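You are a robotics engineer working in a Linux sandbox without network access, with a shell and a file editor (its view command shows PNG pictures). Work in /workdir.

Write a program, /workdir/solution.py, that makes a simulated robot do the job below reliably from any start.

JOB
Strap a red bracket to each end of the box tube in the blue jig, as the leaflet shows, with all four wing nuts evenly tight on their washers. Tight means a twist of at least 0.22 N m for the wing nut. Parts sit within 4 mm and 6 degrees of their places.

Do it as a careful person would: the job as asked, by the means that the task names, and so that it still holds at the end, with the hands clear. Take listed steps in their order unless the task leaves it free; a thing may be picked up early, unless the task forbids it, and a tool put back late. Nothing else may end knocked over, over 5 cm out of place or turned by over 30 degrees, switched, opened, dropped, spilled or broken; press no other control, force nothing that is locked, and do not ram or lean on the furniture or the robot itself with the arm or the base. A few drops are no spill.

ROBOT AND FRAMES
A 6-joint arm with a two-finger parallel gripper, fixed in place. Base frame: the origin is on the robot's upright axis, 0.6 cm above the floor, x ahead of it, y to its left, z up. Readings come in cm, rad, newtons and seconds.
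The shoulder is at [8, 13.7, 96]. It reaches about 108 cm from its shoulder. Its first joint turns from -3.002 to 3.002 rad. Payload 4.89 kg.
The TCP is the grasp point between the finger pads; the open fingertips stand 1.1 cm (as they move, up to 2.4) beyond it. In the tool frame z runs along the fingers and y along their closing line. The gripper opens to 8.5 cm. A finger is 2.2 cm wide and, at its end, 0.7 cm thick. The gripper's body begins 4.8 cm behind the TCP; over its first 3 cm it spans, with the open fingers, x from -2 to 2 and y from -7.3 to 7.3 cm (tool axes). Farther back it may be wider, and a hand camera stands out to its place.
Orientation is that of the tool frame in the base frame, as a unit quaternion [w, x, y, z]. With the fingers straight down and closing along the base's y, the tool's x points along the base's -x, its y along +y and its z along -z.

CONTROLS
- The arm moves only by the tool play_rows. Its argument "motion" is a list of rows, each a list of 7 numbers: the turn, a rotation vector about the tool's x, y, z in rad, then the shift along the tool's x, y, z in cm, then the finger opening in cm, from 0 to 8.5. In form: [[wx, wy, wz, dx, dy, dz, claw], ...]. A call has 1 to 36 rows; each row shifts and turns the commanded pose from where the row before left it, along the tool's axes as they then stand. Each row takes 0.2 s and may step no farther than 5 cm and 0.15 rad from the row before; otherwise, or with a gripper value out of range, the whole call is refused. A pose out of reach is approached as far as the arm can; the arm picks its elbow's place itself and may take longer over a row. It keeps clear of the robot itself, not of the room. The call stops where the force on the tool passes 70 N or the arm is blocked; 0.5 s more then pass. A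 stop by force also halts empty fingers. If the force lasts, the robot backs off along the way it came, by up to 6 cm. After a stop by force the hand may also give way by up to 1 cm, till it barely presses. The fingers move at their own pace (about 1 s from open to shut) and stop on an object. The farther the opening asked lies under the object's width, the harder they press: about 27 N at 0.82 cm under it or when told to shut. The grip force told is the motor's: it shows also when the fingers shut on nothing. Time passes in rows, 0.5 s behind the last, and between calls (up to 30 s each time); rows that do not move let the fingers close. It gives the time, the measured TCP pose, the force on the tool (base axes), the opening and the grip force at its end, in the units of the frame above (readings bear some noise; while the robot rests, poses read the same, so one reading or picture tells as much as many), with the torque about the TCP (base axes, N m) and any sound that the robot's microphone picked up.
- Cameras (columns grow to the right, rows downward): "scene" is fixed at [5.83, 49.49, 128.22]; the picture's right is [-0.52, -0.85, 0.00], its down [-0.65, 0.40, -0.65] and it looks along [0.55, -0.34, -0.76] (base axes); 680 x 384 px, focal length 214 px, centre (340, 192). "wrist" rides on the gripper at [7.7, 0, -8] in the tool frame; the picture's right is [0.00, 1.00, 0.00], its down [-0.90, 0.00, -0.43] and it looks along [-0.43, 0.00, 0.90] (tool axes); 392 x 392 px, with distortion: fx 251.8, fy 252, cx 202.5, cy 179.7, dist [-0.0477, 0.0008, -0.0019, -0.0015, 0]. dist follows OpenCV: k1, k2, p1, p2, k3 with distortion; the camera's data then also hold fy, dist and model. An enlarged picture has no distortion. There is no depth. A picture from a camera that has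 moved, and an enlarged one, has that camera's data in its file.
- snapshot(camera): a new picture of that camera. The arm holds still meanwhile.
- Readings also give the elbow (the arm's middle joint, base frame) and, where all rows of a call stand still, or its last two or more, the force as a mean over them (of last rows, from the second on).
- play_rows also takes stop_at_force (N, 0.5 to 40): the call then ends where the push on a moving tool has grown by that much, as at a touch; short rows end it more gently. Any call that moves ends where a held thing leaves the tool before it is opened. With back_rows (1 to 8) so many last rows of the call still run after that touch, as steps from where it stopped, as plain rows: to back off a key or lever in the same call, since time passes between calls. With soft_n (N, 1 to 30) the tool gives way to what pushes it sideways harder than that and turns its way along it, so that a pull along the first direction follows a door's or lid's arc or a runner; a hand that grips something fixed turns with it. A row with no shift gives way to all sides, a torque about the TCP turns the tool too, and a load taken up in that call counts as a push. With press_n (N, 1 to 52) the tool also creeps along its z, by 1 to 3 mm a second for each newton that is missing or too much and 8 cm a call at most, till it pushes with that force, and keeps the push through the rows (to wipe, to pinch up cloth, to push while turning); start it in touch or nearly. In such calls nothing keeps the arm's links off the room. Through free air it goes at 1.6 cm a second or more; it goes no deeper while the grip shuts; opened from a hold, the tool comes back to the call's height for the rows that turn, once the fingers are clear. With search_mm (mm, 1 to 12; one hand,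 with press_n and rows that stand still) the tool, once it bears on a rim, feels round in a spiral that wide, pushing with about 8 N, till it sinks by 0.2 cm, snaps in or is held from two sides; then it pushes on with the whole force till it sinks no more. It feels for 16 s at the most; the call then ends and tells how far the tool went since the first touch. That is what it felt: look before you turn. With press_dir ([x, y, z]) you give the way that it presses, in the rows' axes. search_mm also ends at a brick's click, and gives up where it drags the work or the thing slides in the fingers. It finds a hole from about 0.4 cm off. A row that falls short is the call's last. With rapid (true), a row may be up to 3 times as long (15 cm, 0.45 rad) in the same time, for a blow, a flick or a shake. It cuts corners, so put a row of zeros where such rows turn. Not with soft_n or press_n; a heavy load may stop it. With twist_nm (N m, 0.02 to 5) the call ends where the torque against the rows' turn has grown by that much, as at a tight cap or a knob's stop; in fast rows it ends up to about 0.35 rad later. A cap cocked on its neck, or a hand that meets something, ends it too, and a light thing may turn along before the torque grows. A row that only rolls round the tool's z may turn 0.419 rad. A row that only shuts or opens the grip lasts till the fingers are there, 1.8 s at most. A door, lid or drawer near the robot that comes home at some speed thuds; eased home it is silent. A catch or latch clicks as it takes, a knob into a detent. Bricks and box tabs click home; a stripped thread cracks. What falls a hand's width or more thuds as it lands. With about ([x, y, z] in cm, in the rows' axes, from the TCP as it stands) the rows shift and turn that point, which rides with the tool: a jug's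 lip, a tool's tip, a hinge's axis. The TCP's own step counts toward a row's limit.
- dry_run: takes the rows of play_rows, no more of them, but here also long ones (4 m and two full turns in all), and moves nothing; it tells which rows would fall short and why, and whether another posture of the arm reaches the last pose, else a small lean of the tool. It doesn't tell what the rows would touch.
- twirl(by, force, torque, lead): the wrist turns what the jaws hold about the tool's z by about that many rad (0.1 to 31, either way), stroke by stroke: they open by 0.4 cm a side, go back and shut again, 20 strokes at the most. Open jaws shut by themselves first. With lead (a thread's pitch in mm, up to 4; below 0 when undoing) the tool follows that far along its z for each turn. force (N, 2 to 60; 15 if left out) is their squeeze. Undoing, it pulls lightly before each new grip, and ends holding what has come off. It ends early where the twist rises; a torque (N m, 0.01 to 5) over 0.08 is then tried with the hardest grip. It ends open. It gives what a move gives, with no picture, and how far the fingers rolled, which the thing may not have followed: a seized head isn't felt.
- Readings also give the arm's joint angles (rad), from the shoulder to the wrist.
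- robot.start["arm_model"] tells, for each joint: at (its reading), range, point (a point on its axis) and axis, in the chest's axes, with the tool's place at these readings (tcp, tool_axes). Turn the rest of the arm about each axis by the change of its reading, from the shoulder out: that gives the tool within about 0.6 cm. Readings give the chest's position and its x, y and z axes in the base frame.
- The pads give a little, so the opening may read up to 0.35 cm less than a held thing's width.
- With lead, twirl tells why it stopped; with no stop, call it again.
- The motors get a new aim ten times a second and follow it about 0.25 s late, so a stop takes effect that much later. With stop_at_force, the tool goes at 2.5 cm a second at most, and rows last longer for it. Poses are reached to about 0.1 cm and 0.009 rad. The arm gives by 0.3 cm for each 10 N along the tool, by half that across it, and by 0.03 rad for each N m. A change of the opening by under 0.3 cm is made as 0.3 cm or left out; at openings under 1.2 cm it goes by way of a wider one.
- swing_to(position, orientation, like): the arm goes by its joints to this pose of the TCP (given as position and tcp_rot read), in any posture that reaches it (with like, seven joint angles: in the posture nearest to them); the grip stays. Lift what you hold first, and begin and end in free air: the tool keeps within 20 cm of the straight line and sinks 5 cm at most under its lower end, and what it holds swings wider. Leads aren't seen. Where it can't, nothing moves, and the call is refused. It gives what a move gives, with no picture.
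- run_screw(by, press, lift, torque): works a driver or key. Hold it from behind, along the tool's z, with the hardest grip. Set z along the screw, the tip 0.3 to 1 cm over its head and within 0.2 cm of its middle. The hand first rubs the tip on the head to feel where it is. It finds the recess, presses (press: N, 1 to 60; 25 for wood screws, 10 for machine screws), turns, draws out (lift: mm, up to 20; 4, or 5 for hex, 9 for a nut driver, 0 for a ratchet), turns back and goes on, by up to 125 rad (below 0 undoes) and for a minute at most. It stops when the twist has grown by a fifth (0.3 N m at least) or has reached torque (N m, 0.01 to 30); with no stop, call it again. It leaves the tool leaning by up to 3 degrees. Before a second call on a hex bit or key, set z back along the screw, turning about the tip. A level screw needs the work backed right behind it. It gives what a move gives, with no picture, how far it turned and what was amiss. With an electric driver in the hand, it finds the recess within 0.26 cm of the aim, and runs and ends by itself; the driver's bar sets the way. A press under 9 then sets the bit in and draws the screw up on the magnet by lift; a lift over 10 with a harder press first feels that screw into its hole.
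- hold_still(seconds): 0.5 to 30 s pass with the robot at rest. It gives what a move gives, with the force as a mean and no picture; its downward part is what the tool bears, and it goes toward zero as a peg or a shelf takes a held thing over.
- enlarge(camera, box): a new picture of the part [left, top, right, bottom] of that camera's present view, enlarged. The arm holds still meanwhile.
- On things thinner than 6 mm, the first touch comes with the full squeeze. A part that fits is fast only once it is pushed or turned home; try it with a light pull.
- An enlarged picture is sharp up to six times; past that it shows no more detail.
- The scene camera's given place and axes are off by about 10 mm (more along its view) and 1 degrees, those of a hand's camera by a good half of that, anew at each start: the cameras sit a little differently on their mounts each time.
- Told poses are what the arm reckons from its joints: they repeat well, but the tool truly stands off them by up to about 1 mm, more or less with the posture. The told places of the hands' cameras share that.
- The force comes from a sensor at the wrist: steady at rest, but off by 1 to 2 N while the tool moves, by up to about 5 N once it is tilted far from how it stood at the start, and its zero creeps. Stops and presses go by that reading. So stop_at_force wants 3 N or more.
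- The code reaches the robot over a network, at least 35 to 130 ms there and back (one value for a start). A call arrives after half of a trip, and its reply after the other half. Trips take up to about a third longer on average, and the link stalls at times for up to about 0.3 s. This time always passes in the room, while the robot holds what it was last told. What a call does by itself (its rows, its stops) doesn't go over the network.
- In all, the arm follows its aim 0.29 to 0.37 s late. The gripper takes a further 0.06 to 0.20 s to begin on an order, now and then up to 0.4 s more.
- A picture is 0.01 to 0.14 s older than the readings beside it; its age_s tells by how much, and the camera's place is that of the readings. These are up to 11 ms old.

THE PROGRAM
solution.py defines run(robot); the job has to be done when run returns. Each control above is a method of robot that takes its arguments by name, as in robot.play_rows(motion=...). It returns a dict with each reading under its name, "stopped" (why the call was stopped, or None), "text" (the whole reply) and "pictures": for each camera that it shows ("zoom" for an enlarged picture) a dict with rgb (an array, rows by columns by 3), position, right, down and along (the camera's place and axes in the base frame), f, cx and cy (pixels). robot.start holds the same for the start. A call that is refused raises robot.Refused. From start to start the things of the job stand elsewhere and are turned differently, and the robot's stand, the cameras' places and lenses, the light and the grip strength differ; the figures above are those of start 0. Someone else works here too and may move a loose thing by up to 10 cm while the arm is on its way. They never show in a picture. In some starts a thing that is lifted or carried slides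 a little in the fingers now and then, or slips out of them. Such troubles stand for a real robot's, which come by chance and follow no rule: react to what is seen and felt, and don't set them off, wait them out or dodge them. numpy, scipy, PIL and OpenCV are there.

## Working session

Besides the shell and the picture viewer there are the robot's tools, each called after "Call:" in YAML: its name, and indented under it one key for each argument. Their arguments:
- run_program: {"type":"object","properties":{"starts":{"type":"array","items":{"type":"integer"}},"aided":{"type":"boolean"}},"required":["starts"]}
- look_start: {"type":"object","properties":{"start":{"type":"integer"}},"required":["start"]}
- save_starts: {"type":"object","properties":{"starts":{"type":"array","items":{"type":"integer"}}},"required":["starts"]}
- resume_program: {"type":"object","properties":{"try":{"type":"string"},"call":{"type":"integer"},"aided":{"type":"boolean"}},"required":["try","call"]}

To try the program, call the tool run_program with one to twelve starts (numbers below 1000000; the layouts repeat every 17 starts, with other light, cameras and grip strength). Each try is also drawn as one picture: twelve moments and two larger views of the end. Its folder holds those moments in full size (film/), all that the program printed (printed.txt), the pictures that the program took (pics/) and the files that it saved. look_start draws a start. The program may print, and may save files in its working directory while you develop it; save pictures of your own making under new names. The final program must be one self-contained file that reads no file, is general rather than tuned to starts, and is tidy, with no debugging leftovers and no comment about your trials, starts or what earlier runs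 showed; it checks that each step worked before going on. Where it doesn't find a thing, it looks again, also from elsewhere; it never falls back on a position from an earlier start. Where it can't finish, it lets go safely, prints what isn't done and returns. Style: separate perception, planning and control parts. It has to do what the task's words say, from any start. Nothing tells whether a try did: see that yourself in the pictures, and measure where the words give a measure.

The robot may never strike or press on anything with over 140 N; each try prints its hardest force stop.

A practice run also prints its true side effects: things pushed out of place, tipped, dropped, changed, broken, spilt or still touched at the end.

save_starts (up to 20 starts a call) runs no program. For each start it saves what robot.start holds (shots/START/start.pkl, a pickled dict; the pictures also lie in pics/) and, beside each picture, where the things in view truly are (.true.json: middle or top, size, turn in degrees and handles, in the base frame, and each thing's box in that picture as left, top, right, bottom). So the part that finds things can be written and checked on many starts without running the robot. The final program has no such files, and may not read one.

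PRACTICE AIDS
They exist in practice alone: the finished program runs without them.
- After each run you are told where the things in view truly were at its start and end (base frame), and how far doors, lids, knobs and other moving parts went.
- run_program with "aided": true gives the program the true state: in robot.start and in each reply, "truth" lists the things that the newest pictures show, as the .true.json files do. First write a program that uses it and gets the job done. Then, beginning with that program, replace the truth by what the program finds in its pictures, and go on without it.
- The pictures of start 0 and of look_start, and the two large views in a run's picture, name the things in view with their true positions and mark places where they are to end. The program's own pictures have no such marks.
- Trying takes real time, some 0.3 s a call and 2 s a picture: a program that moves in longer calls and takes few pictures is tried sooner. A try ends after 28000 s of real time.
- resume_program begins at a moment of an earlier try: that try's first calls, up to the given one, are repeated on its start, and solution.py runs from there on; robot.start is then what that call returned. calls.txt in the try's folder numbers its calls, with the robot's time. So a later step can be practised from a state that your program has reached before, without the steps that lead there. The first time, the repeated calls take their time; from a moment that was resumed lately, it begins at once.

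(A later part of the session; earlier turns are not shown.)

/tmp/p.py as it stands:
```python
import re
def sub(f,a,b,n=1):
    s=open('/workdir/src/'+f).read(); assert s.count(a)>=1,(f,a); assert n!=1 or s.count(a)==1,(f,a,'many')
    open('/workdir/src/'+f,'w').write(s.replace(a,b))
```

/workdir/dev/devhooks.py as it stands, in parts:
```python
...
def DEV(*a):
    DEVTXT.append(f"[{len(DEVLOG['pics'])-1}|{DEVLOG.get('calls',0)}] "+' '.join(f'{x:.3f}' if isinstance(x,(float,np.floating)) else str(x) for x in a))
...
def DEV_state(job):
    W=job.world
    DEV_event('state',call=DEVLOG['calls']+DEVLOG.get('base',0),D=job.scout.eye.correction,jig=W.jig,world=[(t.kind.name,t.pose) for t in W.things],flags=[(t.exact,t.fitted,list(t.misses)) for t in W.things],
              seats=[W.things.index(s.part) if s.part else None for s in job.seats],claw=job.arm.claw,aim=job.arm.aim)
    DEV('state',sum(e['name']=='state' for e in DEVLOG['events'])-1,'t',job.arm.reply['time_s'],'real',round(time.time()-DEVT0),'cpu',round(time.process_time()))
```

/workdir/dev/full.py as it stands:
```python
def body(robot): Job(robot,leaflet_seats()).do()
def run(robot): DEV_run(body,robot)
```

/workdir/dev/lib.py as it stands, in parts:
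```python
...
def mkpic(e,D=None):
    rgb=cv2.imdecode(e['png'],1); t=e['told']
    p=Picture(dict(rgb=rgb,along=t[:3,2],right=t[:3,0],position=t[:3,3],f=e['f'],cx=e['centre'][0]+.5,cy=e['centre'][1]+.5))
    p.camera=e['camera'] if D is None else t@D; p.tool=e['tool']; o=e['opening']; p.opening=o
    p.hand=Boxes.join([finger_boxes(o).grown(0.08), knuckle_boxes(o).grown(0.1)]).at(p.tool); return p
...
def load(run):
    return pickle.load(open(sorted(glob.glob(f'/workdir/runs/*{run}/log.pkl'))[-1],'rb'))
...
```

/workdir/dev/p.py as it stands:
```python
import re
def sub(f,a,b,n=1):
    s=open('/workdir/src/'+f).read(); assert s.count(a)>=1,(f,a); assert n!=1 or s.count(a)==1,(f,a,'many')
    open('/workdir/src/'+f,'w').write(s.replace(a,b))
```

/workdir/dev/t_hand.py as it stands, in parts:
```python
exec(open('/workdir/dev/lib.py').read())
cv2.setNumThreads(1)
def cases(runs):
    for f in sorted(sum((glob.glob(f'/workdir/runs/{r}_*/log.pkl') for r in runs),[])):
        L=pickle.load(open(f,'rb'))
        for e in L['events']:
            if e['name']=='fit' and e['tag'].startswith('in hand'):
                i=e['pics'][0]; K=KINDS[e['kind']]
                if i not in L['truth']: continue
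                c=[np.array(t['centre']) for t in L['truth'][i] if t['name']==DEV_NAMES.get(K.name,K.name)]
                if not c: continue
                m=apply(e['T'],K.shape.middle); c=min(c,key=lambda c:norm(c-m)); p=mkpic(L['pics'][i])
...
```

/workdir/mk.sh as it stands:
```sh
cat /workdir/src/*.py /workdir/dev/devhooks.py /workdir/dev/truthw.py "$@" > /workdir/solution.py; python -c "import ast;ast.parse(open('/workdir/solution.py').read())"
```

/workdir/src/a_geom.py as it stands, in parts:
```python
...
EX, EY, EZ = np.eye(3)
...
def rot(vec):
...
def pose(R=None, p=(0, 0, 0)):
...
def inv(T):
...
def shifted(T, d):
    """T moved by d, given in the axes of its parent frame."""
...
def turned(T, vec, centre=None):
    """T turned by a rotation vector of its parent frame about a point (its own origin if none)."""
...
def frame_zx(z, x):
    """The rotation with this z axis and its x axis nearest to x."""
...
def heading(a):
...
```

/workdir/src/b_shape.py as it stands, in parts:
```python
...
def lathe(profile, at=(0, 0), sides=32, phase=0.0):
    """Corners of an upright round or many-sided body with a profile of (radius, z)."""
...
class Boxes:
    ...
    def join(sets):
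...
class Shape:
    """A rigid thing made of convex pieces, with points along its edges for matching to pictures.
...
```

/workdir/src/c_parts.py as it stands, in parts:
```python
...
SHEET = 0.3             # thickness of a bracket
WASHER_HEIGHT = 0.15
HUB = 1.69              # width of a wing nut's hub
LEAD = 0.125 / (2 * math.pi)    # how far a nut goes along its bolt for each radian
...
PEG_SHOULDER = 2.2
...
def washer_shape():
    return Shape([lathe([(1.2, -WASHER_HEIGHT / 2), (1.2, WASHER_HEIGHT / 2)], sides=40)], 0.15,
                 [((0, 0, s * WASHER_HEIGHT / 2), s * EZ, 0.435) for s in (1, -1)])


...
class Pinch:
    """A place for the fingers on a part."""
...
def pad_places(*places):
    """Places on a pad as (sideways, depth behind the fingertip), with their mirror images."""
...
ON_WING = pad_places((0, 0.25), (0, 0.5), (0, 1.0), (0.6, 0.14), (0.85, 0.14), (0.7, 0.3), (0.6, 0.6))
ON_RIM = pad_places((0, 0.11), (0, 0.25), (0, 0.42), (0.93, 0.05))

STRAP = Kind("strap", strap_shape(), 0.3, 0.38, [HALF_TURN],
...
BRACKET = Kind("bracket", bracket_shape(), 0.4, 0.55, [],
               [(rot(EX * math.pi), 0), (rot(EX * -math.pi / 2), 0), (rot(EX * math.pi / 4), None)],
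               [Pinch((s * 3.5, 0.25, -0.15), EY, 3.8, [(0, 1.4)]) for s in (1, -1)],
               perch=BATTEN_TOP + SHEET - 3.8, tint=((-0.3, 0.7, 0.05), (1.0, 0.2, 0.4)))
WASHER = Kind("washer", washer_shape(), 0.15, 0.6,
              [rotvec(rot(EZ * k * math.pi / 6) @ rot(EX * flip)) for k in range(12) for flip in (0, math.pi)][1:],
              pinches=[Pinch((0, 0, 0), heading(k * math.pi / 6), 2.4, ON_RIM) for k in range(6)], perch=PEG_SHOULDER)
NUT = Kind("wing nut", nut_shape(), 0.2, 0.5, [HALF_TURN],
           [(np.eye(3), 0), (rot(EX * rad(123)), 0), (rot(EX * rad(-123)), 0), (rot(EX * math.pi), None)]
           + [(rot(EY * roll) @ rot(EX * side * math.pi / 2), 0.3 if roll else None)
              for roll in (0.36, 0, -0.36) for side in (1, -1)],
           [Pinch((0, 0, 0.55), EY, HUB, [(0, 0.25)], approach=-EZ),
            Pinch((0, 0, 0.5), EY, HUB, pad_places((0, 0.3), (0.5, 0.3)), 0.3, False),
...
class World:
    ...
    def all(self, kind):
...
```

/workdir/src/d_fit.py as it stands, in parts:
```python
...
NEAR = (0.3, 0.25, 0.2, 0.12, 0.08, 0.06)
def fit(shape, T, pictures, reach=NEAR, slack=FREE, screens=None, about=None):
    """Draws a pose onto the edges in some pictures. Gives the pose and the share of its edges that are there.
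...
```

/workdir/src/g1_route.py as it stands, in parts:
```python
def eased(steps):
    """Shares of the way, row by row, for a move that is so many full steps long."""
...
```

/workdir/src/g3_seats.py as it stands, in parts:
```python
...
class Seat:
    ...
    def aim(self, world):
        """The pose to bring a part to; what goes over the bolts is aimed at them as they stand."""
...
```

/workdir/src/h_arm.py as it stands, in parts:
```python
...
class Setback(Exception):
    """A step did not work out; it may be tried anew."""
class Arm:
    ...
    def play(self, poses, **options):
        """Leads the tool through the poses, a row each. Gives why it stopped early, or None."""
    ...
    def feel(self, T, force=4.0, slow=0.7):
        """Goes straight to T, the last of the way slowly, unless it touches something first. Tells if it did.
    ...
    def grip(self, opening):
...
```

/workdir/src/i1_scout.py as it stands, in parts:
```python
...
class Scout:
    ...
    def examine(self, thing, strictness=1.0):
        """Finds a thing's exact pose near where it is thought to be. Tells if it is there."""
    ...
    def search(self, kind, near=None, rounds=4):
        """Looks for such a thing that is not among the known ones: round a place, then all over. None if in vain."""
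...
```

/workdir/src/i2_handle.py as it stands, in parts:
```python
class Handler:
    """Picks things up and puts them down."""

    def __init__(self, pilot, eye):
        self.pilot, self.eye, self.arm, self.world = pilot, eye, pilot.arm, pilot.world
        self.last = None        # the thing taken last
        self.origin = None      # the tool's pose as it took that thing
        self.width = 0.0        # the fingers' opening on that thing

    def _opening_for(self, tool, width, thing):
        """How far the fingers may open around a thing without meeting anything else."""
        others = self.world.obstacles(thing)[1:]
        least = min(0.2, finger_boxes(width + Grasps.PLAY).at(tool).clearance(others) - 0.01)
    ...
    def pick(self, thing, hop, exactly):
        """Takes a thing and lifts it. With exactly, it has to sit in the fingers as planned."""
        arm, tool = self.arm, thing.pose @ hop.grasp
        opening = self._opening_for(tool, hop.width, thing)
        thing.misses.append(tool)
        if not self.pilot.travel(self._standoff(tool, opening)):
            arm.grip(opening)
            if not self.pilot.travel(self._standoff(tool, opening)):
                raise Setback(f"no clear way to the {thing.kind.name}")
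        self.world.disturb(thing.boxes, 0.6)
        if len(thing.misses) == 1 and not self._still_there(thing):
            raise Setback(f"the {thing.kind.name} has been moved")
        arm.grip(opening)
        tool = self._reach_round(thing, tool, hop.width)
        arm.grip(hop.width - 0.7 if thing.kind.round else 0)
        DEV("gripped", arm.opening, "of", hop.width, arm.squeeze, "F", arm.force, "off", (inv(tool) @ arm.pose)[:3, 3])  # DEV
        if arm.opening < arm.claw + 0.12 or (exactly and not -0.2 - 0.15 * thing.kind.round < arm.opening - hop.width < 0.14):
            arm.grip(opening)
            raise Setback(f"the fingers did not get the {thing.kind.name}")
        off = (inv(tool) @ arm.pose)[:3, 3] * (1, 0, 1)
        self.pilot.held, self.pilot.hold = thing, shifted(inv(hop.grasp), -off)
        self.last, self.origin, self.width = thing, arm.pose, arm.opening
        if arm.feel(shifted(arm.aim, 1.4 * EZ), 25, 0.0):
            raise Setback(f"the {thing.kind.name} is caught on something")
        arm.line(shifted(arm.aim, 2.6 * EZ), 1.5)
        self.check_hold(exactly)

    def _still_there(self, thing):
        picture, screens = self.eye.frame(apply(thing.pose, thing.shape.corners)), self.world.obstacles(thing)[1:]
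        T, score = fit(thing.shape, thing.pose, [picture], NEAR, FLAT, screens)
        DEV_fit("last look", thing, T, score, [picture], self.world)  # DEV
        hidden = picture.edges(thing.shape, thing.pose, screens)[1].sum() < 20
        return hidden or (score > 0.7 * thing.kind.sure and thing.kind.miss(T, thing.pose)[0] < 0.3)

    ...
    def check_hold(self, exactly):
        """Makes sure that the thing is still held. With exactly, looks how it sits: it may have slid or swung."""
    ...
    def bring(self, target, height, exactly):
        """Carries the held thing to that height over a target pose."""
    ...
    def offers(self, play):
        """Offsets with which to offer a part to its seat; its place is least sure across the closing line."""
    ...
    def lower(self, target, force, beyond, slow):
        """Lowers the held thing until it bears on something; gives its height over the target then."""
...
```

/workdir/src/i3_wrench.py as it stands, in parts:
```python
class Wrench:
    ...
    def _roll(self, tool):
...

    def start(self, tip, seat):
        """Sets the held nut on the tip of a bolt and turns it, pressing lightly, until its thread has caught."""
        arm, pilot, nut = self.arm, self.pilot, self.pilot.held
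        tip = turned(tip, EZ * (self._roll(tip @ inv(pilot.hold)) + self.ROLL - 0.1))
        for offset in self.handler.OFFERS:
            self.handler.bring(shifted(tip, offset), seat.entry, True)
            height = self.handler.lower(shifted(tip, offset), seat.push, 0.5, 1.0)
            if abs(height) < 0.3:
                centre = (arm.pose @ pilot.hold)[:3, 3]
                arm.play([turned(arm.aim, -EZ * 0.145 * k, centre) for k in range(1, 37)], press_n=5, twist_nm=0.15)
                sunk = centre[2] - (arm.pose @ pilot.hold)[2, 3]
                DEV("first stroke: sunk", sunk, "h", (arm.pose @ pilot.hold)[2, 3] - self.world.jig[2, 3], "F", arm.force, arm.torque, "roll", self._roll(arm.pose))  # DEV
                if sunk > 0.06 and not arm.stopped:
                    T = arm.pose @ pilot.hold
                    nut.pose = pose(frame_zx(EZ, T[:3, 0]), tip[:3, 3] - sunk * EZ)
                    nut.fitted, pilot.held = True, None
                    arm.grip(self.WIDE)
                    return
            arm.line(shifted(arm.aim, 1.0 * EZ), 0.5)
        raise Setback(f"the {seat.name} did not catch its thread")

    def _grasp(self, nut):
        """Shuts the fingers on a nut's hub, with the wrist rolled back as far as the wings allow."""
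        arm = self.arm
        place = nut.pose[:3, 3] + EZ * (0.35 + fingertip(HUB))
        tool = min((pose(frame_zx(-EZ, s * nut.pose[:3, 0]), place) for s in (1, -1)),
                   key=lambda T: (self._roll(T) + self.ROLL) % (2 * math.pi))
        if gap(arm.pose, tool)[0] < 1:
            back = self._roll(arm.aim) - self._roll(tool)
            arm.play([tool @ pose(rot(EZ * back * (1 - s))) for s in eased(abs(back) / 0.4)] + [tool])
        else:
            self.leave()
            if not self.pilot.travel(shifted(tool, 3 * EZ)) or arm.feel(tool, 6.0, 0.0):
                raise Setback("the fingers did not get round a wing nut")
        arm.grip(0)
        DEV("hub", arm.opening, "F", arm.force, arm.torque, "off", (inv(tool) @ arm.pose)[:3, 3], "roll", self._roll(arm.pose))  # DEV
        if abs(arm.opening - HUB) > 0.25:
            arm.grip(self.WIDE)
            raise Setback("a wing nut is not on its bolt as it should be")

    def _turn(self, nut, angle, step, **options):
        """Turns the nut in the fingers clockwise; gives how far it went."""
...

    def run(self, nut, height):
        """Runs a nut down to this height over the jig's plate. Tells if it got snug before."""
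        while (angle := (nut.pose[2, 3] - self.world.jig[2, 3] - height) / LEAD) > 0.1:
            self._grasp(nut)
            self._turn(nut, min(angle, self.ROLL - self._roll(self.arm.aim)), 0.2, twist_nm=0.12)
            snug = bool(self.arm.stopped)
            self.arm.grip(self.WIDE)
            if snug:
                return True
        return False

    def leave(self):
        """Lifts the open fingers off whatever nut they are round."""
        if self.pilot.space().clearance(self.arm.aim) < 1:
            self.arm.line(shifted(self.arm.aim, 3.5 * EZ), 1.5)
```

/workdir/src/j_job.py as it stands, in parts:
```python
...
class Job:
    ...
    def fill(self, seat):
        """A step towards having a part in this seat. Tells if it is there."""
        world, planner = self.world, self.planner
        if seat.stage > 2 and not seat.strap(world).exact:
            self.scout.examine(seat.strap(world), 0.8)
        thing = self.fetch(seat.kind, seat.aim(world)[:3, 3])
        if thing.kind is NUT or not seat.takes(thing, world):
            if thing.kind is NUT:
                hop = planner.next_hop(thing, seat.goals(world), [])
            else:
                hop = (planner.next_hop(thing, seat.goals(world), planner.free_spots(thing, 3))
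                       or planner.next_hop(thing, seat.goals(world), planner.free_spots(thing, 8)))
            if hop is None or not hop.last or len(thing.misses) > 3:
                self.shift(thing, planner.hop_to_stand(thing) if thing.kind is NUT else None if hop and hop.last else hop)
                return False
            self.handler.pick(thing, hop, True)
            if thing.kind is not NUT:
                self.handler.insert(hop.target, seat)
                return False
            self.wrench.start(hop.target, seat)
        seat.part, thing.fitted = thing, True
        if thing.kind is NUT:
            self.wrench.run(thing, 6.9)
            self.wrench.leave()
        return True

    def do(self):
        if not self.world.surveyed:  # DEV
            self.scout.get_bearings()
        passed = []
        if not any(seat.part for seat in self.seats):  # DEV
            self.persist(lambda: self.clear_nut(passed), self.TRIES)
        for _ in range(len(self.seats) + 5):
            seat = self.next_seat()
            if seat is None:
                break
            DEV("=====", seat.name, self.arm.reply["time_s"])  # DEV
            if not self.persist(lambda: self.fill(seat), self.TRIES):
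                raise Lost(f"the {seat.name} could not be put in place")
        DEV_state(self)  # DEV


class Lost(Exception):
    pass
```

```bash
cd /workdir
cat > /tmp/e.py <<'E'
exec(open('/workdir/dev/p.py').read())
f='c_parts.py'
sub(f,'WASHER_HEIGHT = 0.15\n','WASHER_HEIGHT = 0.2\n')
sub(f,'''    return Shape([lathe([(1.2, -WASHER_HEIGHT / 2), (1.2, WASHER_HEIGHT / 2)], sides=40)], 0.15,
                 [((0, 0, s * WASHER_HEIGHT / 2), s * EZ, 0.435) for s in (1, -1)])''',
'''    half = WASHER_HEIGHT / 2
    return Shape([lathe([(r, s * z) for r, z in ((1.2, half - 0.04), (1.16, half)) for s in (1, -1)], sides=40)], 0.15,
                 [((0, 0, s * (half - 0.02)), s * EZ, 0.435) for s in (1, -1)])''')
sub(f,'ON_RIM = pad_places((0, 0.11), (0, 0.25), (0, 0.42), (0.93, 0.05))\n','''DIAMETERS = [heading(k * math.pi / 6) for k in range(6)]
''')
sub(f,'''              pinches=[Pinch((0, 0, 0), heading(k * math.pi / 6), 2.4, ON_RIM) for k in range(6)], perch=PEG_SHOULDER)''',
'''              pinches=[Pinch((0, 0, 0), line, 2.4, [(0, 0.3), (0, 0.45)]) for line in DIAMETERS]
              # One that lies flat is taken with the corners of the pads, since level fingertips run over it.
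              + [Pinch((0, 0, 0), line, 2.4, pad_places((0.9, 0.135 - 0.16 * abs(lean))), approach=rot(line * lean) @ way)
                 for line in DIAMETERS for lean in (0.14, -0.14, 0.35, -0.35, 0.55, -0.55) for way in (EZ, -EZ)],
              perch=PEG_SHOULDER)''')
f='i2_handle.py'
sub(f,'''        arm.grip(hop.width - 0.7 if thing.kind.round else 0)
''','''        for asked in hop.width - self.GENTLY if thing.kind is WASHER else [0]:
            arm.grip(asked)
''')
sub(f,'''    """Picks things up and puts them down."""
''','''    """Picks things up and puts them down."""

    GENTLY = np.array([-0.22, 0.1, 0.42, 0.74])     # the steps in which the fingers squeeze a thin rim
''')
f='j_job.py'
sub(f,'''len(thing.misses) > 3:''','''(len(thing.misses) > 3 and thing.kind is not WASHER):''')
f='i3_wrench.py'
sub(f,'for offset in self.handler.OFFERS:','for offset in self.handler.offers(seat.play):')
E
python /tmp/e.py; cat > dev/t_wash.py <<'E'
exec(open('/workdir/dev/lib.py').read())
def ws(r,h,t): return Shape([lathe([(r, -t / 2), (r, t / 2)], sides=40)], 0.15,[((0, 0, s * t / 2), s * EZ, h) for s in (1, -1)])
obs=[]
for run in ('022_start5','022_start7'):
    L=load(run)
    for e in L['events']:
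        if e['name']=='fit' and e['kind']=='washer' and e['tag']=='examine' and e['T'][2,3]-e['jig'][2,3]<3 and e['score']>.6:
            obs.append(([mkpic(L['pics'][i]) for i in e['pics']],e['T'],e['jig']))
for sh in (ws(1.2,.435,.2),ws(1.2,.435,.14),ws(1.2,.435,.12),WASHER.shape):
  for re in ((0.1,.06,.04,.03,.03),NEAR):
    F=[fit(sh,T,P,re) for P,T,J in obs]
    z=np.array([f[0][2,3]-o[2][2,3] for f,o in zip(F,obs)])
    print(np.mean([f[1] for f in F]).round(3),z[z>0].mean().round(3),z[z<0].mean().round(3))
E
python dev/t_wash.py; python dev/t_hand.py 022 014 | grep washer
```

```text
0.634 1.484 -0.737
0.784 1.484 -0.737
0.707 1.509 -0.709
0.818 1.508 -0.714
0.716 1.523 -0.699
0.826 1.517 -0.702
0.686 1.528 -0.702
0.804 1.523 -0.699
022_start5 238 washer prior [ 0.19  0.06 -0.27] 0.89 [-0.02  0.07  0.06]
```

```bash
cd /workdir && cat > /tmp/e.py <<'E'
exec(open('/workdir/dev/p.py').read())
f='i3_wrench.py'
s=open('/workdir/src/'+f).read()
a=s.index('    def start('); b=s.index('    def _grasp')
s=s[:a]+'''    def start(self, tip, seat):
        """Sets the held nut on the tip of a bolt and turns it, pressing lightly, until its thread has caught."""
        arm, pilot, nut = self.arm, self.pilot, self.pilot.held
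        tip = turned(tip, EZ * (self._roll(tip @ inv(pilot.hold)) + self.ROLL - 0.3))
        self.handler.bring(tip, seat.entry, True)
        for k, offset in enumerate(self.handler.offers(seat.play)):
            if k:
                arm.line(shifted(arm.aim, 0.8 * EZ), 0.5)
                self.handler.bring(shifted(tip, offset), seat.entry, True)
            if abs(self.handler.lower(shifted(tip, offset), seat.push, 0.6, 1.0)) < 0.45:
                sunk = self._first_turn()
                if sunk is not None:
                    nut.pose = pose(frame_zx(EZ, (arm.pose @ pilot.hold)[:3, 0]), tip[:3, 3] - sunk * EZ)
                    nut.fitted, pilot.held = True, None
                    return arm.grip(self.WIDE)
        raise Setback(f"the {seat.name} did not catch its thread")

    def _first_turn(self):
        """Gives how far the held nut sank in its first turn; None if it jammed, or comes off at a light pull."""
        arm = self.arm
        centre, before = (arm.pose @ self.pilot.hold)[:3, 3], self._roll(arm.pose)
        jammed = arm.play([turned(arm.aim, -EZ * 0.145 * k, centre) for k in range(1, 37)], press_n=5, twist_nm=0.15)
        sunk, level = centre[2] - (arm.pose @ self.pilot.hold)[2, 3], arm.pose[2, 3]
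        DEV("first stroke: sunk", sunk, "h", (arm.pose @ self.pilot.hold)[2, 3] - self.world.jig[2, 3], "F", arm.force, arm.torque, "roll", self._roll(arm.pose))  # DEV
        self.handler.check_hold(False)
        if jammed:
            back = self._roll(arm.pose) - before + 0.3
            arm.play([turned(arm.aim, EZ * back * s, centre) for s in eased(back / 0.14)], press_n=2)
        caught = arm.feel(shifted(arm.aim, 0.9 * EZ), 10.0, 0.9) and arm.pose[2, 3] < level + 0.3
        DEV("pull", caught, arm.pose[2, 3] - level, arm.force)  # DEV
        if caught and jammed:
            sunk = centre[2] - (arm.pose @ self.pilot.hold)[2, 3]
        return float(np.clip(sunk, 0, 0.12)) if caught else None

'''+s[b:]
s=s.replace('''    def run(self, nut, height):''','''    def run(self, nut, height, step=0.2):''').replace("self._roll(self.arm.aim)), 0.2, twist_nm=0.12)","self._roll(self.arm.aim)), step, twist_nm=0.1)")
s=s.replace('''    def leave(self):''','''    def snug(self, nuts):
        """Runs the two nuts of a bracket down by turns, so that it stays level, until both bear on it."""
        for height in np.arange(6.79, 6.3, -0.04):
            nuts = [nut for nut in nuts[::-1] if not self.run(nut, height, 0.05)]
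        return not nuts

    def tighten(self, nut, torque):
        """Turns a snug nut on in small steps until it resists with this torque."""
        arm = self.arm
        self._grasp(nut)
        zero, total = arm.torque[2], 0.0
        while arm.torque[2] - zero < torque and total < 1.5:
            total += self._turn(nut, 0.03, 0.03)
        DEV("TIGHT", torque, total, arm.torque[2] - zero)  # DEV
        arm.grip(self.WIDE)

    def leave(self):''')
open('/workdir/src/'+f,'w').write(s)
sub('j_job.py','''                raise Lost(f"the {seat.name} could not be put in place")
        DEV_state(self)  # DEV
''','''                raise Lost(f"the {seat.name} could not be put in place")
        DEV_state(self)  # DEV
        nuts = [seat.part for seat in self.seats if seat.kind is NUT]
        for pair in (nuts[2:], nuts[:2]):
            DEV("SNUG", self.wrench.snug(pair))
        self.wrench.leave()
        DEV_state(self)  # DEV
        for torque in (0.2, 0.36):
            for k in (0, 1, 3, 2):
                self.wrench.tighten(nuts[k], torque)
        self.wrench.leave()
        for thing in nuts + self.world.all(BRACKET):
            self.scout.examine(thing, 0.5)
        DEV_state(self)  # DEV
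''')
E
python /tmp/e.py; sh mk.sh dev/full.py
```

```text
(no output)
```

Call:
run_program:
  starts: [7,8,0,1]
  aided: true

```text
start 7: the program ran to its end; ended at 1553 s after 740 calls; force stops 0; side effects: none; picture: runs/028_start7/film.png
truly, at the start (base frame, cm): box tube middle [13.9, 79.9, 76.3], turned -157.0 degrees; black bolt strap middle [48.5, 64.3, 73.8], turned -34.0 degrees; red angle bracket middle [23.7, 68.6, 77.1], turned -109.0 degrees; large washer middle [66.4, 38.0, 75.6], turned -138.0 degrees; large washer middle [70.4, 33.5, 75.6], turned -138.0 degrees; black bolt strap middle [62.8, 51.3, 73.8], turned -35.0 degrees; red angle bracket middle [30.9, 66.3, 77.1], turned -109.0 degrees; large washer middle [70.0, 41.3, 75.6], turned -138.0 degrees; large washer middle [74.1, 36.9, 75.6], turned -138.0 degrees; wing nut middle [67.7, 29.8, 75.3], turned 5.0 degrees; wing nut middle [54.5, 24.4, 74.1], turned -125.0 degrees; wing nut middle [58.8, 22.6, 74.1], turned -45.0 degrees; wing nut middle [76.7, 40.6, 74.1], turned 85.0 degrees; square picket middle [69.5, 14.6, 84.0], turned -41.0 degrees; square picket middle [72.5, 18.0, 84.0], turned -41.0 degrees; peg board middle [66.5, 34.1, 74.6], turned -48.0 degrees
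truly, at the end (base frame, cm): box tube middle [47.3, 47.4, 77.9], turned 139.0 degrees; black bolt strap middle [37.0, 57.8, 75.1], turned 70.0 degrees; red angle bracket middle [54.5, 41.3, 78.8], turned 49.0 degrees; large washer middle [35.3, 62.8, 75.3], turned 60.0 degrees; large washer middle [57.0, 44.4, 80.8], turned -56.0 degrees; black bolt strap middle [54.2, 41.4, 77.8], turned -131.0 degrees; red angle bracket middle [34.2, 58.5, 75.2], turned -136.0 degrees; large washer middle [21.9, 58.2, 73.4], turned 142.0 degrees; wing nut middle [67.4, 29.8, 75.3], turned 5.0 degrees; wing nut middle [34.0, 63.2, 75.5], turned 67.0 degrees; wing nut middle [76.7, 40.6, 74.1], turned 85.0 degrees; batten board middle [26.7, 67.7, 76.0], turned -19.0 degrees; leaflet middle [66.5, 66.7, 88.0], turned -39.0 degrees; peg board middle [66.5, 34.1, 74.6], turned -48.0 degrees
Setback: a move was cut short (stopped in row 11: the held thing left the tool; the commanded pose is now the measured one).
Setback: the wing nut slipped out of the fingers.
Setback: the wing nut has been moved.
Setback: the fingers met something on their way round the wing nut.
Setback: the fingers met something on their way round the wing nut.
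Setback: the fingers met something on their way round the wing nut.
Setback: the fingers met something on their way round the wing nut.
Setback: the fingers met something on their way round the wing nut.
Setback: the fingers met something on their way round the wing nut.
Setback: the fingers met something on their way round the wing nut.
Setback: the fingers met something on their way round the wing nut.
Setback: the fingers met something on their way round the wing nut.
Traceback (most recent call last):
  File "solution.py", line 2206, in DEV_run
    try: body(DEV_Robot(robot))
         ~~~~^^^^^^^^^^^^^^^^^^
  File "solution.py", line 2248, in body
    def body(robot): Job(robot,leaflet_seats()).do()
                     ~~~~~~~~~~~~~~~~~~~~~~~~~~~~~^^
  File "solution.py", line 2165, in do
    raise Lost(f"the {seat.name} could not be put in place")
<run_path>.Lost: the left rear wing nut could not be put in place

start 8: the program ran to its end; ended at 2202 s after 1261 calls; force stops 0; side effects: none; picture: runs/028_start8/film.png
truly, at the start (base frame, cm): box tube middle [30.5, 84.6, 76.1], turned 68.0 degrees; black bolt strap middle [65.2, 68.3, 73.6], turned -54.0 degrees; red angle bracket middle [49.0, 79.0, 76.9], turned -130.0 degrees; large washer middle [72.9, 36.1, 75.4], turned -142.0 degrees; black bolt strap middle [74.4, 60.0, 73.6], turned -58.0 degrees; red angle bracket middle [54.8, 74.2, 76.9], turned -130.0 degrees; large washer middle [76.9, 39.2, 75.4], turned -142.0 degrees; wing nut middle [58.0, 40.0, 73.8], turned -86.0 degrees; wing nut middle [82.5, 54.9, 74.1], turned -161.0 degrees; wing nut middle [65.3, 42.4, 74.6], turned -76.0 degrees; wing nut middle [85.0, 46.8, 74.0], turned -83.0 degrees; square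 picket middle [76.3, 17.8, 83.8], turned -51.0 degrees; square picket middle [79.8, 20.7, 83.8], turned -51.0 degrees; square picket middle [83.3, 23.5, 83.8], turned -51.0 degrees; square picket middle [86.8, 26.4, 83.8], turned -51.0 degrees; peg board middle [72.8, 32.2, 74.4], turned -52.0 degrees
truly, at the end (base frame, cm): box tube middle [59.8, 54.1, 77.0], turned 129.0 degrees; black bolt strap middle [49.7, 66.9, 76.0], turned -121.0 degrees; red angle bracket middle [65.6, 46.7, 78.6], turned 38.0 degrees; large washer middle [44.3, 68.0, 73.2], turned 68.0 degrees; red angle bracket middle [50.2, 66.1, 75.0], turned -141.0 degrees; wing nut middle [53.9, 37.8, 74.1], turned 38.0 degrees; wing nut middle [48.6, 44.2, 74.1], turned -21.0 degrees; peg board middle [72.8, 32.2, 74.4], turned -52.0 degrees; batten board middle [48.8, 80.9, 75.8], turned -56.0 degrees; square picket middle [76.3, 17.8, 83.8], turned -51.0 degrees; square picket middle [79.8, 20.7, 83.8], turned -51.0 degrees; square picket middle [83.3, 23.5, 83.8], turned -51.0 degrees; leaflet middle [77.3, 76.4, 87.8], turned -50.0 degrees; square picket middle [86.8, 26.4, 83.8], turned -51.0 degrees; bar stand middle [86.2, 25.9, 75.4], turned -51.0 degrees; railing post middle [90.8, 29.6, 82.9], turned -51.0 degrees
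Setback: the left rear wing nut did not catch its thread.
Setback: the left rear wing nut did not catch its thread.
Setback: the left rear wing nut did not catch its thread.
Setback: the left rear wing nut did not catch its thread.
Setback: the left rear wing nut did not catch its thread.
Setback: the left rear wing nut did not catch its thread.
Setback: the left rear wing nut did not catch its thread.
Setback: the left rear wing nut did not catch its thread.
Setback: the left rear wing nut did not catch its thread.
Traceback (most recent call last):
  File "solution.py", line 2206, in DEV_run
    try: body(DEV_Robot(robot))
         ~~~~^^^^^^^^^^^^^^^^^^
  File "solution.py", line 2248, in body
    def body(robot): Job(robot,leaflet_seats()).do()
                     ~~~~~~~~~~~~~~~~~~~~~~~~~~~~~^^
  File "solution.py", line 2165, in do
    raise Lost(f"the {seat.name} could not be put in place")
<run_path>.Lost: the left rear wing nut could not be put in place

start 0: the program ran to its end; ended at 1315 s after 721 calls; force stops 0; side effects: none; picture: runs/028_start0/film.png
truly, at the start (base frame, cm): box tube middle [35.3, 80.0, 76.4], turned -171.0 degrees; black bolt strap middle [73.2, 66.7, 73.9], turned -49.0 degrees; red angle bracket middle [47.4, 70.9, 77.2], turned -122.0 degrees; large washer middle [78.8, 36.9, 75.7], turned -138.0 degrees; black bolt strap middle [82.4, 53.2, 73.9], turned -62.0 degrees; red angle bracket middle [53.7, 66.8, 77.2], turned -122.0 degrees; large washer middle [82.6, 40.2, 75.7], turned -138.0 degrees; wing nut middle [80.6, 54.5, 74.4], turned -105.0 degrees; wing nut middle [79.9, 47.2, 74.4], turned 150.0 degrees; wing nut middle [68.5, 35.6, 74.2], turned -12.0 degrees; square picket middle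 [82.6, 16.1, 84.1], turned -51.0 degrees; square picket middle [86.1, 19.0, 84.1], turned -51.0 degrees; square picket middle [89.5, 21.8, 84.1], turned -51.0 degrees; peg board middle [79.0, 33.0, 74.7], turned -48.0 degrees; square picket middle [93.0, 24.7, 84.1], turned -51.0 degrees
truly, at the end (base frame, cm): box tube middle [66.1, 51.9, 78.4], turned 129.0 degrees; black bolt strap middle [58.7, 63.5, 76.2], turned 46.0 degrees; red angle bracket middle [72.2, 44.6, 78.9], turned 39.0 degrees; black bolt strap middle [71.9, 44.9, 77.9], turned -141.0 degrees; red angle bracket middle [57.8, 64.2, 76.3], turned -139.0 degrees; large washer middle [75.3, 47.2, 80.9], turned -48.0 degrees; wing nut middle [65.8, 61.3, 75.0], turned -137.0 degrees; wing nut middle [43.3, 56.3, 74.4], turned 10.0 degrees; wing nut middle [53.6, 42.6, 74.4], turned -109.0 degrees; leaflet middle [87.5, 68.0, 88.1], turned -50.0 degrees; batten board middle [49.7, 69.4, 76.1], turned -35.0 degrees; peg board middle [79.0, 33.0, 74.7], turned -48.0 degrees; square picket middle [93.0, 24.7, 84.1], turned -51.0 degrees; railing post middle [97.0, 28.0, 83.2], turned -51.0 degrees; square picket middle [89.5, 21.8, 84.1], turned -51.0 degrees; railing post middle [101.9, 32.0, 83.2], turned -51.0 degrees
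Setback: the wing nut slipped out of the fingers.
Setback: there is no way to get hold of the wing nut.
Setback: there is no way to get hold of the wing nut.
Setback: there is no way to get hold of the wing nut.
Setback: there is no way to get hold of the wing nut.
Setback: there is no way to get hold of the wing nut.
Setback: there is no way to get hold of the wing nut.
Setback: there is no way to get hold of the wing nut.
Setback: there is no way to get hold of the wing nut.
Setback: there is no way to get hold of the wing nut.
Setback: there is no way to get hold of the wing nut.
Traceback (most recent call last):
  File "solution.py", line 2206, in DEV_run
    try: body(DEV_Robot(robot))
         ~~~~^^^^^^^^^^^^^^^^^^
  File "solution.py", line 2248, in body
    def body(robot): Job(robot,leaflet_seats()).do()
                     ~~~~~~~~~~~~~~~~~~~~~~~~~~~~~^^
  File "solution.py", line 2165, in do
    raise Lost(f"the {seat.name} could not be put in place")
<run_path>.Lost: the left rear wing nut could not be put in place

start 1: the program ran to its end; ended at 1957 s after 1264 calls; force stops 0; side effects: none; picture: runs/028_start1/film.png
truly, at the start (base frame, cm): box tube middle [-0.9, 70.6, 77.7], turned -116.0 degrees; black bolt strap middle [41.7, 69.9, 75.2], turned -26.0 degrees; red angle bracket middle [17.7, 74.7, 78.5], turned -150.0 degrees; large washer middle [60.1, 43.9, 77.0], turned -126.0 degrees; large washer middle [64.9, 40.4, 77.0], turned -126.0 degrees; black bolt strap middle [54.2, 62.2, 75.2], turned -20.0 degrees; red angle bracket middle [21.4, 68.2, 78.5], turned -150.0 degrees; wing nut middle [52.6, 56.6, 75.7], turned -17.0 degrees; wing nut middle [42.5, 36.2, 75.5], turned 1.0 degrees; wing nut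 middle [49.4, 40.5, 75.5], turned -145.0 degrees; batten board middle [19.3, 71.9, 77.4], turned -60.0 degrees
truly, at the end (base frame, cm): box tube middle [40.5, 53.8, 79.1], turned -30.0 degrees; black bolt strap middle [32.7, 59.1, 79.7], turned 60.0 degrees; red angle bracket middle [48.8, 49.2, 80.2], turned 61.0 degrees; large washer middle [34.6, 62.4, 82.8], turned -134.0 degrees; black bolt strap middle [48.6, 49.2, 79.2], turned -120.0 degrees; red angle bracket middle [32.2, 59.0, 80.8], turned -121.0 degrees; large washer middle [33.5, 53.2, 76.6], turned 100.0 degrees; large washer middle [46.6, 45.7, 82.2], turned -94.0 degrees; wing nut middle [42.5, 36.2, 75.5], turned 1.0 degrees; wing nut middle [33.9, 39.6, 75.7], turned -72.0 degrees; peg board middle [61.1, 40.1, 76.0], turned -36.0 degrees; batten board middle [19.3, 71.9, 77.4], turned -60.0 degrees; square picket middle [68.7, 25.9, 85.4], turned -30.0 degrees; square picket middle [71.0, 29.8, 85.4], turned -30.0 degrees; square picket middle [73.3, 33.7, 85.4], turned -30.0 degrees; leaflet middle [53.7, 77.4, 89.4], turned -30.0 degrees
Setback: the strap has been moved.
Setback: the wing nut does not sit in the fingers as it should.
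Setback: the left rear wing nut did not catch its thread.
Setback: the left rear wing nut did not catch its thread.
Setback: the wing nut does not sit in the fingers as it should.
Setback: the wing nut does not sit in the fingers as it should.
Setback: the wing nut does not sit in the fingers as it should.
Setback: the wing nut does not sit in the fingers as it should.
Setback: the wing nut does not sit in the fingers as it should.
Setback: the wing nut does not sit in the fingers as it should.
Setback: the wing nut does not sit in the fingers as it should.
Setback: the wing nut does not sit in the fingers as it should.
Setback: the wing nut does not sit in the fingers as it should.
Traceback (most recent call last):
  File "solution.py", line 2206, in DEV_run
    try: body(DEV_Robot(robot))
         ~~~~^^^^^^^^^^^^^^^^^^
  File "solution.py", line 2248, in body
    def body(robot): Job(robot,leaflet_seats()).do()
                     ~~~~~~~~~~~~~~~~~~~~~~~~~~~~~^^
  File "solution.py", line 2165, in do
    raise Lost(f"the {seat.name} could not be put in place")
<run_path>.Lost: the left rear wing nut could not be put in place
```

```bash
cd /workdir; for s in 7 8 0 1; do echo "== $s"; grep -m2 -B1 -A1 "first stroke" runs/028_start$s/log.txt | cut -c1-170; grep -A1 "===== left rear wing" runs/028_start$s/log.txt; done
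```

```text
== 7
[174|524] height -0.157 lateral [0.019 0.019] F [-0.1  0.   0. ] [ 0.02 -0.04 -0.01] 1.670
[174|525] first stroke: sunk 0.110 h 7.082 F [-0.8 -0.3  3.6] [ 0.   -0.2   0.05] roll 2.624
[174|527] pull False 0.380 [  0.4  -3.8 -12. ]
[164|482] ===== left rear wing nut 899.800
[164|482] state 21 t 899.800 real 837 cpu 187
== 8
[160|524] height -0.142 lateral [ 0.01  -0.028] F [-0.9 -0.8 -0.1] [ 0.09 -0.1   0.04] 1.680
[160|525] first stroke: sunk 0.100 h 7.108 F [-2.4 -3.2  5.1] [-0.07 -0.19  0.05] roll 2.612
[160|526] pull False 0.140 [-1.4 -2.6 -8.7]
--
[164|555] height -0.166 lateral [ 0.08  -0.164] F [-1.3 -2.4 -2.5] [ 0.08 -0.05  0.02] 1.680
[164|556] first stroke: sunk 0.130 h 7.054 F [-1.2 -1.7  4. ] [0.13 0.05 0.07] roll 2.630
[164|557] pull False 0.290 [ 0.1 -2.6 -8.5]
[150|483] ===== left rear wing nut 856.800
[150|483] state 23 t 856.800 real 743 cpu 96
== 0
[165|548] height -0.143 lateral [-0.025 -0.035] F [ 0.2 -0.6  1.2] [ 0.06 -0.03 -0.01] 1.680
[165|549] first stroke: sunk 0.160 h 7.047 F [-0.2 -0.7  3.9] [0.   0.   0.04] roll 2.646
[165|550] pull False 0.370 [-1.1 -3.2 -8.2]
[155|507] ===== left rear wing nut 905.200
[155|507] state 25 t 905.200 real 753 cpu 100
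== 1
[161|520] height -0.100 lateral [-0.03  -0.063] F [ 0.3 -0.6 -0.5] [0.   0.03 0.02] 1.670
[161|521] first stroke: sunk 0.120 h 7.130 F [-2.4 -5.2  4.4] [-0.2   0.01  0.06] roll 2.624
[161|522] pull False 0.250 [-0.8 -2.7 -8.5]
[155|501] ===== left rear wing nut 840.100
[155|501] state 24 t 840.100 real 716 cpu 93
```

```bash
cd /workdir && cat > /tmp/e.py <<'E'
exec(open('/workdir/dev/p.py').read())
f='i3_wrench.py'
s=open('/workdir/src/'+f).read()
a=s.index('    def _first_turn('); b=s.index('    def _grasp')
s=s[:a]+'''    def _first_turn(self):
        """Gives how far the held nut sank in its first turn; None if it is still free.

        The pull that tells is kept short, as the work lies loose in the jig.
        """
        arm = self.arm
        centre, before, weight = (arm.pose @ self.pilot.hold)[:3, 3], self._roll(arm.pose), arm.force[2]
        jammed = arm.play([turned(arm.aim, -EZ * 0.145 * k, centre) for k in range(1, 37)], press_n=5, twist_nm=0.15)
        self.handler.check_hold(False)
        if jammed:
            back = self._roll(arm.pose) - before + 0.3
            arm.play([turned(arm.aim, EZ * back * s, centre) for s in eased(back / 0.14)], press_n=2)
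        sunk = centre[2] - (arm.pose @ self.pilot.hold)[2, 3]
        DEV("first stroke: sunk", sunk, "h", (arm.pose @ self.pilot.hold)[2, 3] - self.world.jig[2, 3], "F", arm.force, arm.torque, "roll", self._roll(arm.pose))  # DEV
        arm.play([shifted(arm.aim, EZ * (arm.pose[2, 3] + 0.18 - arm.aim[2, 3]))] * 3)
        DEV("pull", arm.force[2] - weight, sunk - centre[2] + (arm.pose @ self.pilot.hold)[2, 3])  # DEV
        return float(np.clip(sunk, 0, 0.11)) if arm.force[2] < weight - 2 else None

'''+s[b:]
open('/workdir/src/'+f,'w').write(s)
E
python /tmp/e.py
cat > dev/brief.py <<'E'
import sys,re
# brief.py run [until-regex]: one line per state
out=[];cur=''
for l in open(f'/workdir/runs/{sys.argv[1]}/log.txt'):
    if len(sys.argv)>2 and re.search(sys.argv[2],l): break
    m=re.match(r'\[(-?\d+)\|(\d+)\] +(.*)',l)
    if not m: continue
    t=m[3]; w=t.split()
    def err():
        e=re.search(r'truth-fit \[(.*?)\]',t)
        d=sum(float(x)**2 for x in e[1].split())**.5 if e else 0
        return f'!{d:.2f}' if d>.22 else ''
    if t.startswith('state'): out.append(cur); cur=f'{w[1]}@{m[1]} {float(w[3]):.0f}s:'
    elif t.startswith('====='): cur+=' => '+' '.join(w[1:-1])
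    elif t.startswith('examine'): cur+=' ex '+re.match(r'examine (?:wing )?(.*?) at',t)[1].replace(' 0.','.')+err()+(f"/{float(re.search(r'tilt (\S+)',t)[1]):.0f}" if 'nut' in t or 'strap' in t else '')
    elif t.startswith('in hand'): cur+=' h'+re.search(r' 0(\.\d+) at',t)[1]+err()
    elif t.startswith('last look'): cur+=' l'+re.search(r' 0(\.\d+) at',t)[1]
    elif t.startswith('plan'): cur+=' '+t[t.index('['):].replace(' ','')
    elif t.startswith('height'): cur+=f' H{float(w[1]):.2f}'
    elif t.startswith('first stroke'): cur+=f' sunk{w[3]}'
    elif t.startswith('gripped'): cur+=f' g{float(w[1]):.2f}'
    elif w[0] in('SETBACK','rough','pull','SNUG','TIGHT','real','Traceback','CHECK'): cur+=' '+t[:70]
    elif t.startswith('>>') and not re.search('torque grew|push on|push grew',t): cur+=' '+t[13:90]
print('\n'.join(out+[cur]))
E
for s in 7 8 0 1; do echo "== $s"; python dev/brief.py 028_start$s "first stroke"; done
```

```text
== 7
 ex batten board.80!2.11 ex peg board.88!0.71 ex nut.69/90 ex nut.67/90 ex nut.65/90 ex nut.70/90
0@36 144s: => left strap
1@36 144s: ex strap.52/92 [(2,2,0.25,0.3),(42,50,0.78,1.8)] l.54 g0.25
2@40 190s: ex strap.52/92 [(42,50,0.78,1.8)] l.61 g0.76 h.61 h.66 H0.06
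3@46 240s: ex strap.66/0 => right strap
4@49 252s: ex strap.62/92 [(2,2,0.25,0.3),(42,50,0.78,1.8)] l.56 g0.25 heard: thud / stopped in row 11: the held thing left the tool; the commanded  SETBACK a move was cut short (stopped in row 11: the held thing left t
5@53 286s: ex strap.30!5.38/81 ex strap.33!1.03/12 ex strap.56/92 [(42,50,0.78,2.0)] l.46 g0.76 h.59 h.48 h.49 H0.07
6@69 438s: ex strap.69/0 ex strap.61/0 => tube
7@75 455s: ex tube.90 [(0,0,4.0,0.2)] l.87 g4.01 h.84 h.62!0.35 h.77 h.77 H-0.04
8@83 506s: ex tube.71 => left bracket
9@86 515s: ex strap.64/0 ex bracket.85 [(0,0,3.8,0.2)] l.86 g3.80 h.80 h.77 H-0.06
10@95 564s: ex strap.63/0 ex bracket.72 => right bracket
11@101 582s: ex strap.67/0 ex bracket.79 [(0,0,3.8,0.4)] l.89 g3.76 h.82 h.83 H-0.04
12@110 637s: ex strap.54/0 ex bracket.71 => left rear washer
13@116 655s: ex washer.83 ex washer.83 [(0,0,2.4,0.8)] l.90 g2.20 h.87 h.87 H-0.15
14@125 704s: ex strap.55/0 ex washer.85 => left front washer
15@131 722s: [(0,0,2.4,0.6)] l.90 g2.32 h.90 h.88 H-0.15
16@134 758s: ex strap.59/0 ex washer.85 => right rear washer
17@140 777s: ex washer.84 ex washer.84 [(0,0,2.4,0.6)] l.89 g2.36 h.83 h.90 H-0.16
18@149 833s: ex strap.53/0 ex washer.86 => right front washer
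19@155 851s: [(0,0,2.4,0.7)] l.90 g2.20 h.87 h.90 H-0.21
20@158 884s: ex strap.61/0 ex washer.86 => left rear wing nut
21@164 900s: [(30,47,3.7,3.3)] l.69 g1.67
22@165 940s: ex nut.68/0 ex nut.66/0 [(0,0,1.69,0.5)] l.70 g1.67 h.79 h.83 H-0.16
== 8
 ex batten board.75!2.13 ex peg board.86 ex nut.65/90 ex nut.72/123 ex nut.62/123 ex nut.65/0
0@35 147s: rough hop wing nut 1.706 [ 0.  0. -1.] l.67 g1.28
1@36 182s: [(53,44,3.8,2.9)] l.65 g3.76
2@37 220s: => left strap
3@37 220s: ex strap.49/92 [(2,2,0.25,0.3),(42,50,0.78,1.8)] l.47 g0.24
4@41 263s: ex strap.46/92 [(42,50,0.78,1.8)] l.39 g0.77 h.48 h.52 H0.04
5@47 310s: ex strap.66/0 => right strap
6@50 320s: ex strap.54/92 [(2,2,0.25,0.3),(42,50,0.78,1.8)] l.42 g0.24
7@53 358s: ex strap.46/92 [(42,50,0.78,1.8)] l.44 g0.77 h.62 h.64 H0.03
8@59 410s: ex strap.66/0 => tube
9@62 422s: ex tube.74 [(0,0,4.0,0.2)] l.84 g4.00 h.93 h.74 H-0.00
10@68 467s: ex tube.72 => left bracket
11@71 476s: ex strap.61/0 ex bracket.74 [(10,10,3.8,0.3)] l.91 g3.76 h.84 h.83 H-0.01
12@80 526s: ex strap.62/0 ex bracket.73 => right bracket
13@86 544s: ex strap.64/0 ex bracket.77 [(10,10,3.8,0.9)] l.88 g3.81 h.84 h.81 H0.03
14@95 596s: ex strap.57/0 ex bracket.77 => left rear washer
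15@101 612s: ex washer.80 ex washer.81 [(0,0,2.4,0.6)] l.88 g2.40 h.86 h.90 h.91 H-0.12
16@111 662s: ex strap.58/0 ex washer.82 => left front washer
17@117 680s: [(0,0,2.4,0.5)] l.86 g2.40 h.87 h.86 H-0.10
18@120 717s: ex strap.59/0 ex washer.81 => right rear washer
19@126 736s: ex washer.82 ex washer.84 [(0,0,2.4,0.5)] l.88 g2.40 h.88 h.87 H-0.48
20@135 792s: ex strap.57/0 ex washer.83 => right front washer
21@141 809s: [(0,0,2.4,0.7)] l.81 g2.32 h.85 h.90 H-0.11
22@144 841s: ex strap.59/0 ex washer.85 => left rear wing nut
23@150 857s: ex nut.59/123 [(53,44,3.8,2.7)] l.56 g3.76
24@154 906s: ex nut.64/0 [(0,0,1.69,0.6)] l.68 g1.68 h.72 h.78 H-0.14
== 0
 ex batten board.66!2.15 ex peg board.84 ex nut.65/90 ex nut.63/0 ex nut.62/123 ex nut.66/0
0@32 135s: [(0,66,3.7,3.5)] l.60 g3.63
1@33 171s: ex strap.52/92 [(10,10,3.8,1.5)] l.70 g3.74
2@36 205s: ex strap.52/92 rough hop wing nut 1.880 [ 0.064  0.337 -0.939] l.67 g1.33
3@39 244s: ex strap.44!0.30/92 [(0,0,3.8,1.0)] l.64 g3.74
4@42 279s: => left strap
5@42 279s: ex strap.56/92 [(8,8,0.78,0.9),(42,50,0.78,1.8)] l.50 g0.74
6@46 321s: ex strap.50/92 [(42,50,0.78,1.8)] l.53 g0.74 h.65 h.67 H0.03
7@52 366s: ex strap.57/0 => right strap
8@55 375s: ex strap.53/92 [(8,8,0.78,0.7),(52,40,0.78,1.8)] l.53 g0.74
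9@59 416s: ex strap.50/92 [(52,40,0.78,1.8)] l.51 g0.74 h.48 h.54 H-0.01
10@65 464s: ex strap.58/0 => tube
11@68 475s: ex tube.88 [(0,0,4.0,0.2)] l.72 g4.02 h.85 h.77 H-0.04
12@74 518s: ex tube.62 => left bracket
13@77 528s: ex strap.56/0 ex bracket.78 [(0,0,3.8,0.3)] l.80 g3.78 h.74 h.68 H0.03
14@86 578s: ex strap.53/0 ex bracket.68 => right bracket
15@92 594s: ex strap.59/0 ex bracket.82 [(0,0,3.8,0.6)] l.82 g3.78 h.75 h.72 H0.01
16@101 647s: ex strap.52/0 ex bracket.59 => left rear washer
17@107 665s: ex washer.75 [(0,0,2.4,0.5)] l.85 g2.42 h.86 h.85 H-0.16
18@113 708s: ex strap.51/0 ex washer.78 => left front washer
19@119 725s: ex washer.82 [(0,0,2.4,0.5)] l.83 g2.42 h.86 h.88 H-0.12
20@125 769s: ex strap.56/0 ex washer.77 => right rear washer
21@131 788s: ex washer.80 [(0,0,2.4,0.5)] l.86 g2.42 h.87 h.85 H-0.09
22@137 830s: ex strap.52/0 ex washer.78 => right front washer
23@143 847s: ex washer.81 [(0,0,2.4,0.7)] l.83 g2.22 h.83 h.86 H-0.01
24@149 888s: ex strap.51/0 ex washer.80 => left rear wing nut
25@155 905s: ex nut.65/90 [(0,66,3.7,3.3)] l.64 g3.63
26@159 946s: ex nut.63/0 [(0,0,1.69,0.6)] l.62 g1.68 h.74 h.74 H-0.14
== 1
 ex batten board.78!2.18 ex peg board.91 ex nut.66/90 ex nut.63/90 ex nut.66/90 ex nut.64/0
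0@35 137s: [(30,46,3.8,1.6)] l.72 g3.76
1@36 170s: ex strap.46/92 [(10,10,3.8,0.6)] l.61 g3.76
2@40 208s: => left strap
3@40 208s: ex strap.51/92 [(2,2,0.25,0.3),(42,50,0.78,1.8)] l.61 g0.23
4@44 251s: ex strap.47/92 [(42,50,0.78,1.8)] l.50 SETBACK the strap has been moved
5@48 267s: ex strap.53/92 [(52,40,0.78,1.8)] g0.76 h.54 h.55 H0.03
6@53 311s: ex strap.64/0 => right strap
7@56 321s: [(2,2,0.25,0.3),(42,50,0.78,1.8)] l.54 g0.23
8@57 353s: ex strap.47/92 [(42,50,0.78,1.8)] l.47 g0.76 h.64 h.61 H0.01
9@63 404s: ex strap.63/0 => tube
10@66 414s: ex tube.86 [(0,0,4.0,0.2)] l.82 g4.00 h.91 h.79 H0.49 h.72 H0.63 h.73 H-0.01
11@74 473s: ex tube.67 => left bracket
12@77 482s: ex strap.60/0 ex bracket.83 [(0,0,3.8,0.3)] l.85 g3.80 h.82 h.85 H0.03
13@86 531s: ex strap.62/0 ex bracket.74 => right bracket
14@92 546s: ex strap.60/0 ex bracket.83 [(0,0,3.8,0.2)] l.81 g3.80 h.76 h.78 H0.16
15@101 596s: ex strap.61/0 ex bracket.77 => left rear washer
16@107 612s: ex washer.80 [(0,0,2.4,0.6)] l.86 g2.36 h.88 h.88 H-0.08
17@113 650s: ex strap.54/0 ex washer.80 => left front washer
18@119 667s: ex washer.84 [(0,0,2.4,0.5)] l.87 g2.39 h.88 h.90 H-0.03
19@125 710s: ex strap.58/0 ex washer.82 => right rear washer
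20@131 727s: ex washer.82 [(0,0,2.4,0.5)] l.87 g2.39 h.90 h.89 H-0.10
21@137 769s: ex strap.54/0 ex washer.80 => right front washer
22@143 783s: ex washer.80 [(0,0,2.4,0.7)] l.87 g2.23 h.90 h.90 H-0.02
23@149 824s: ex strap.53/0 ex washer.83 => left rear wing nut
24@155 840s: ex nut.62/0 [(0,0,1.69,0.6)] l.62 g1.67 h.73 h.77 H-0.10
```

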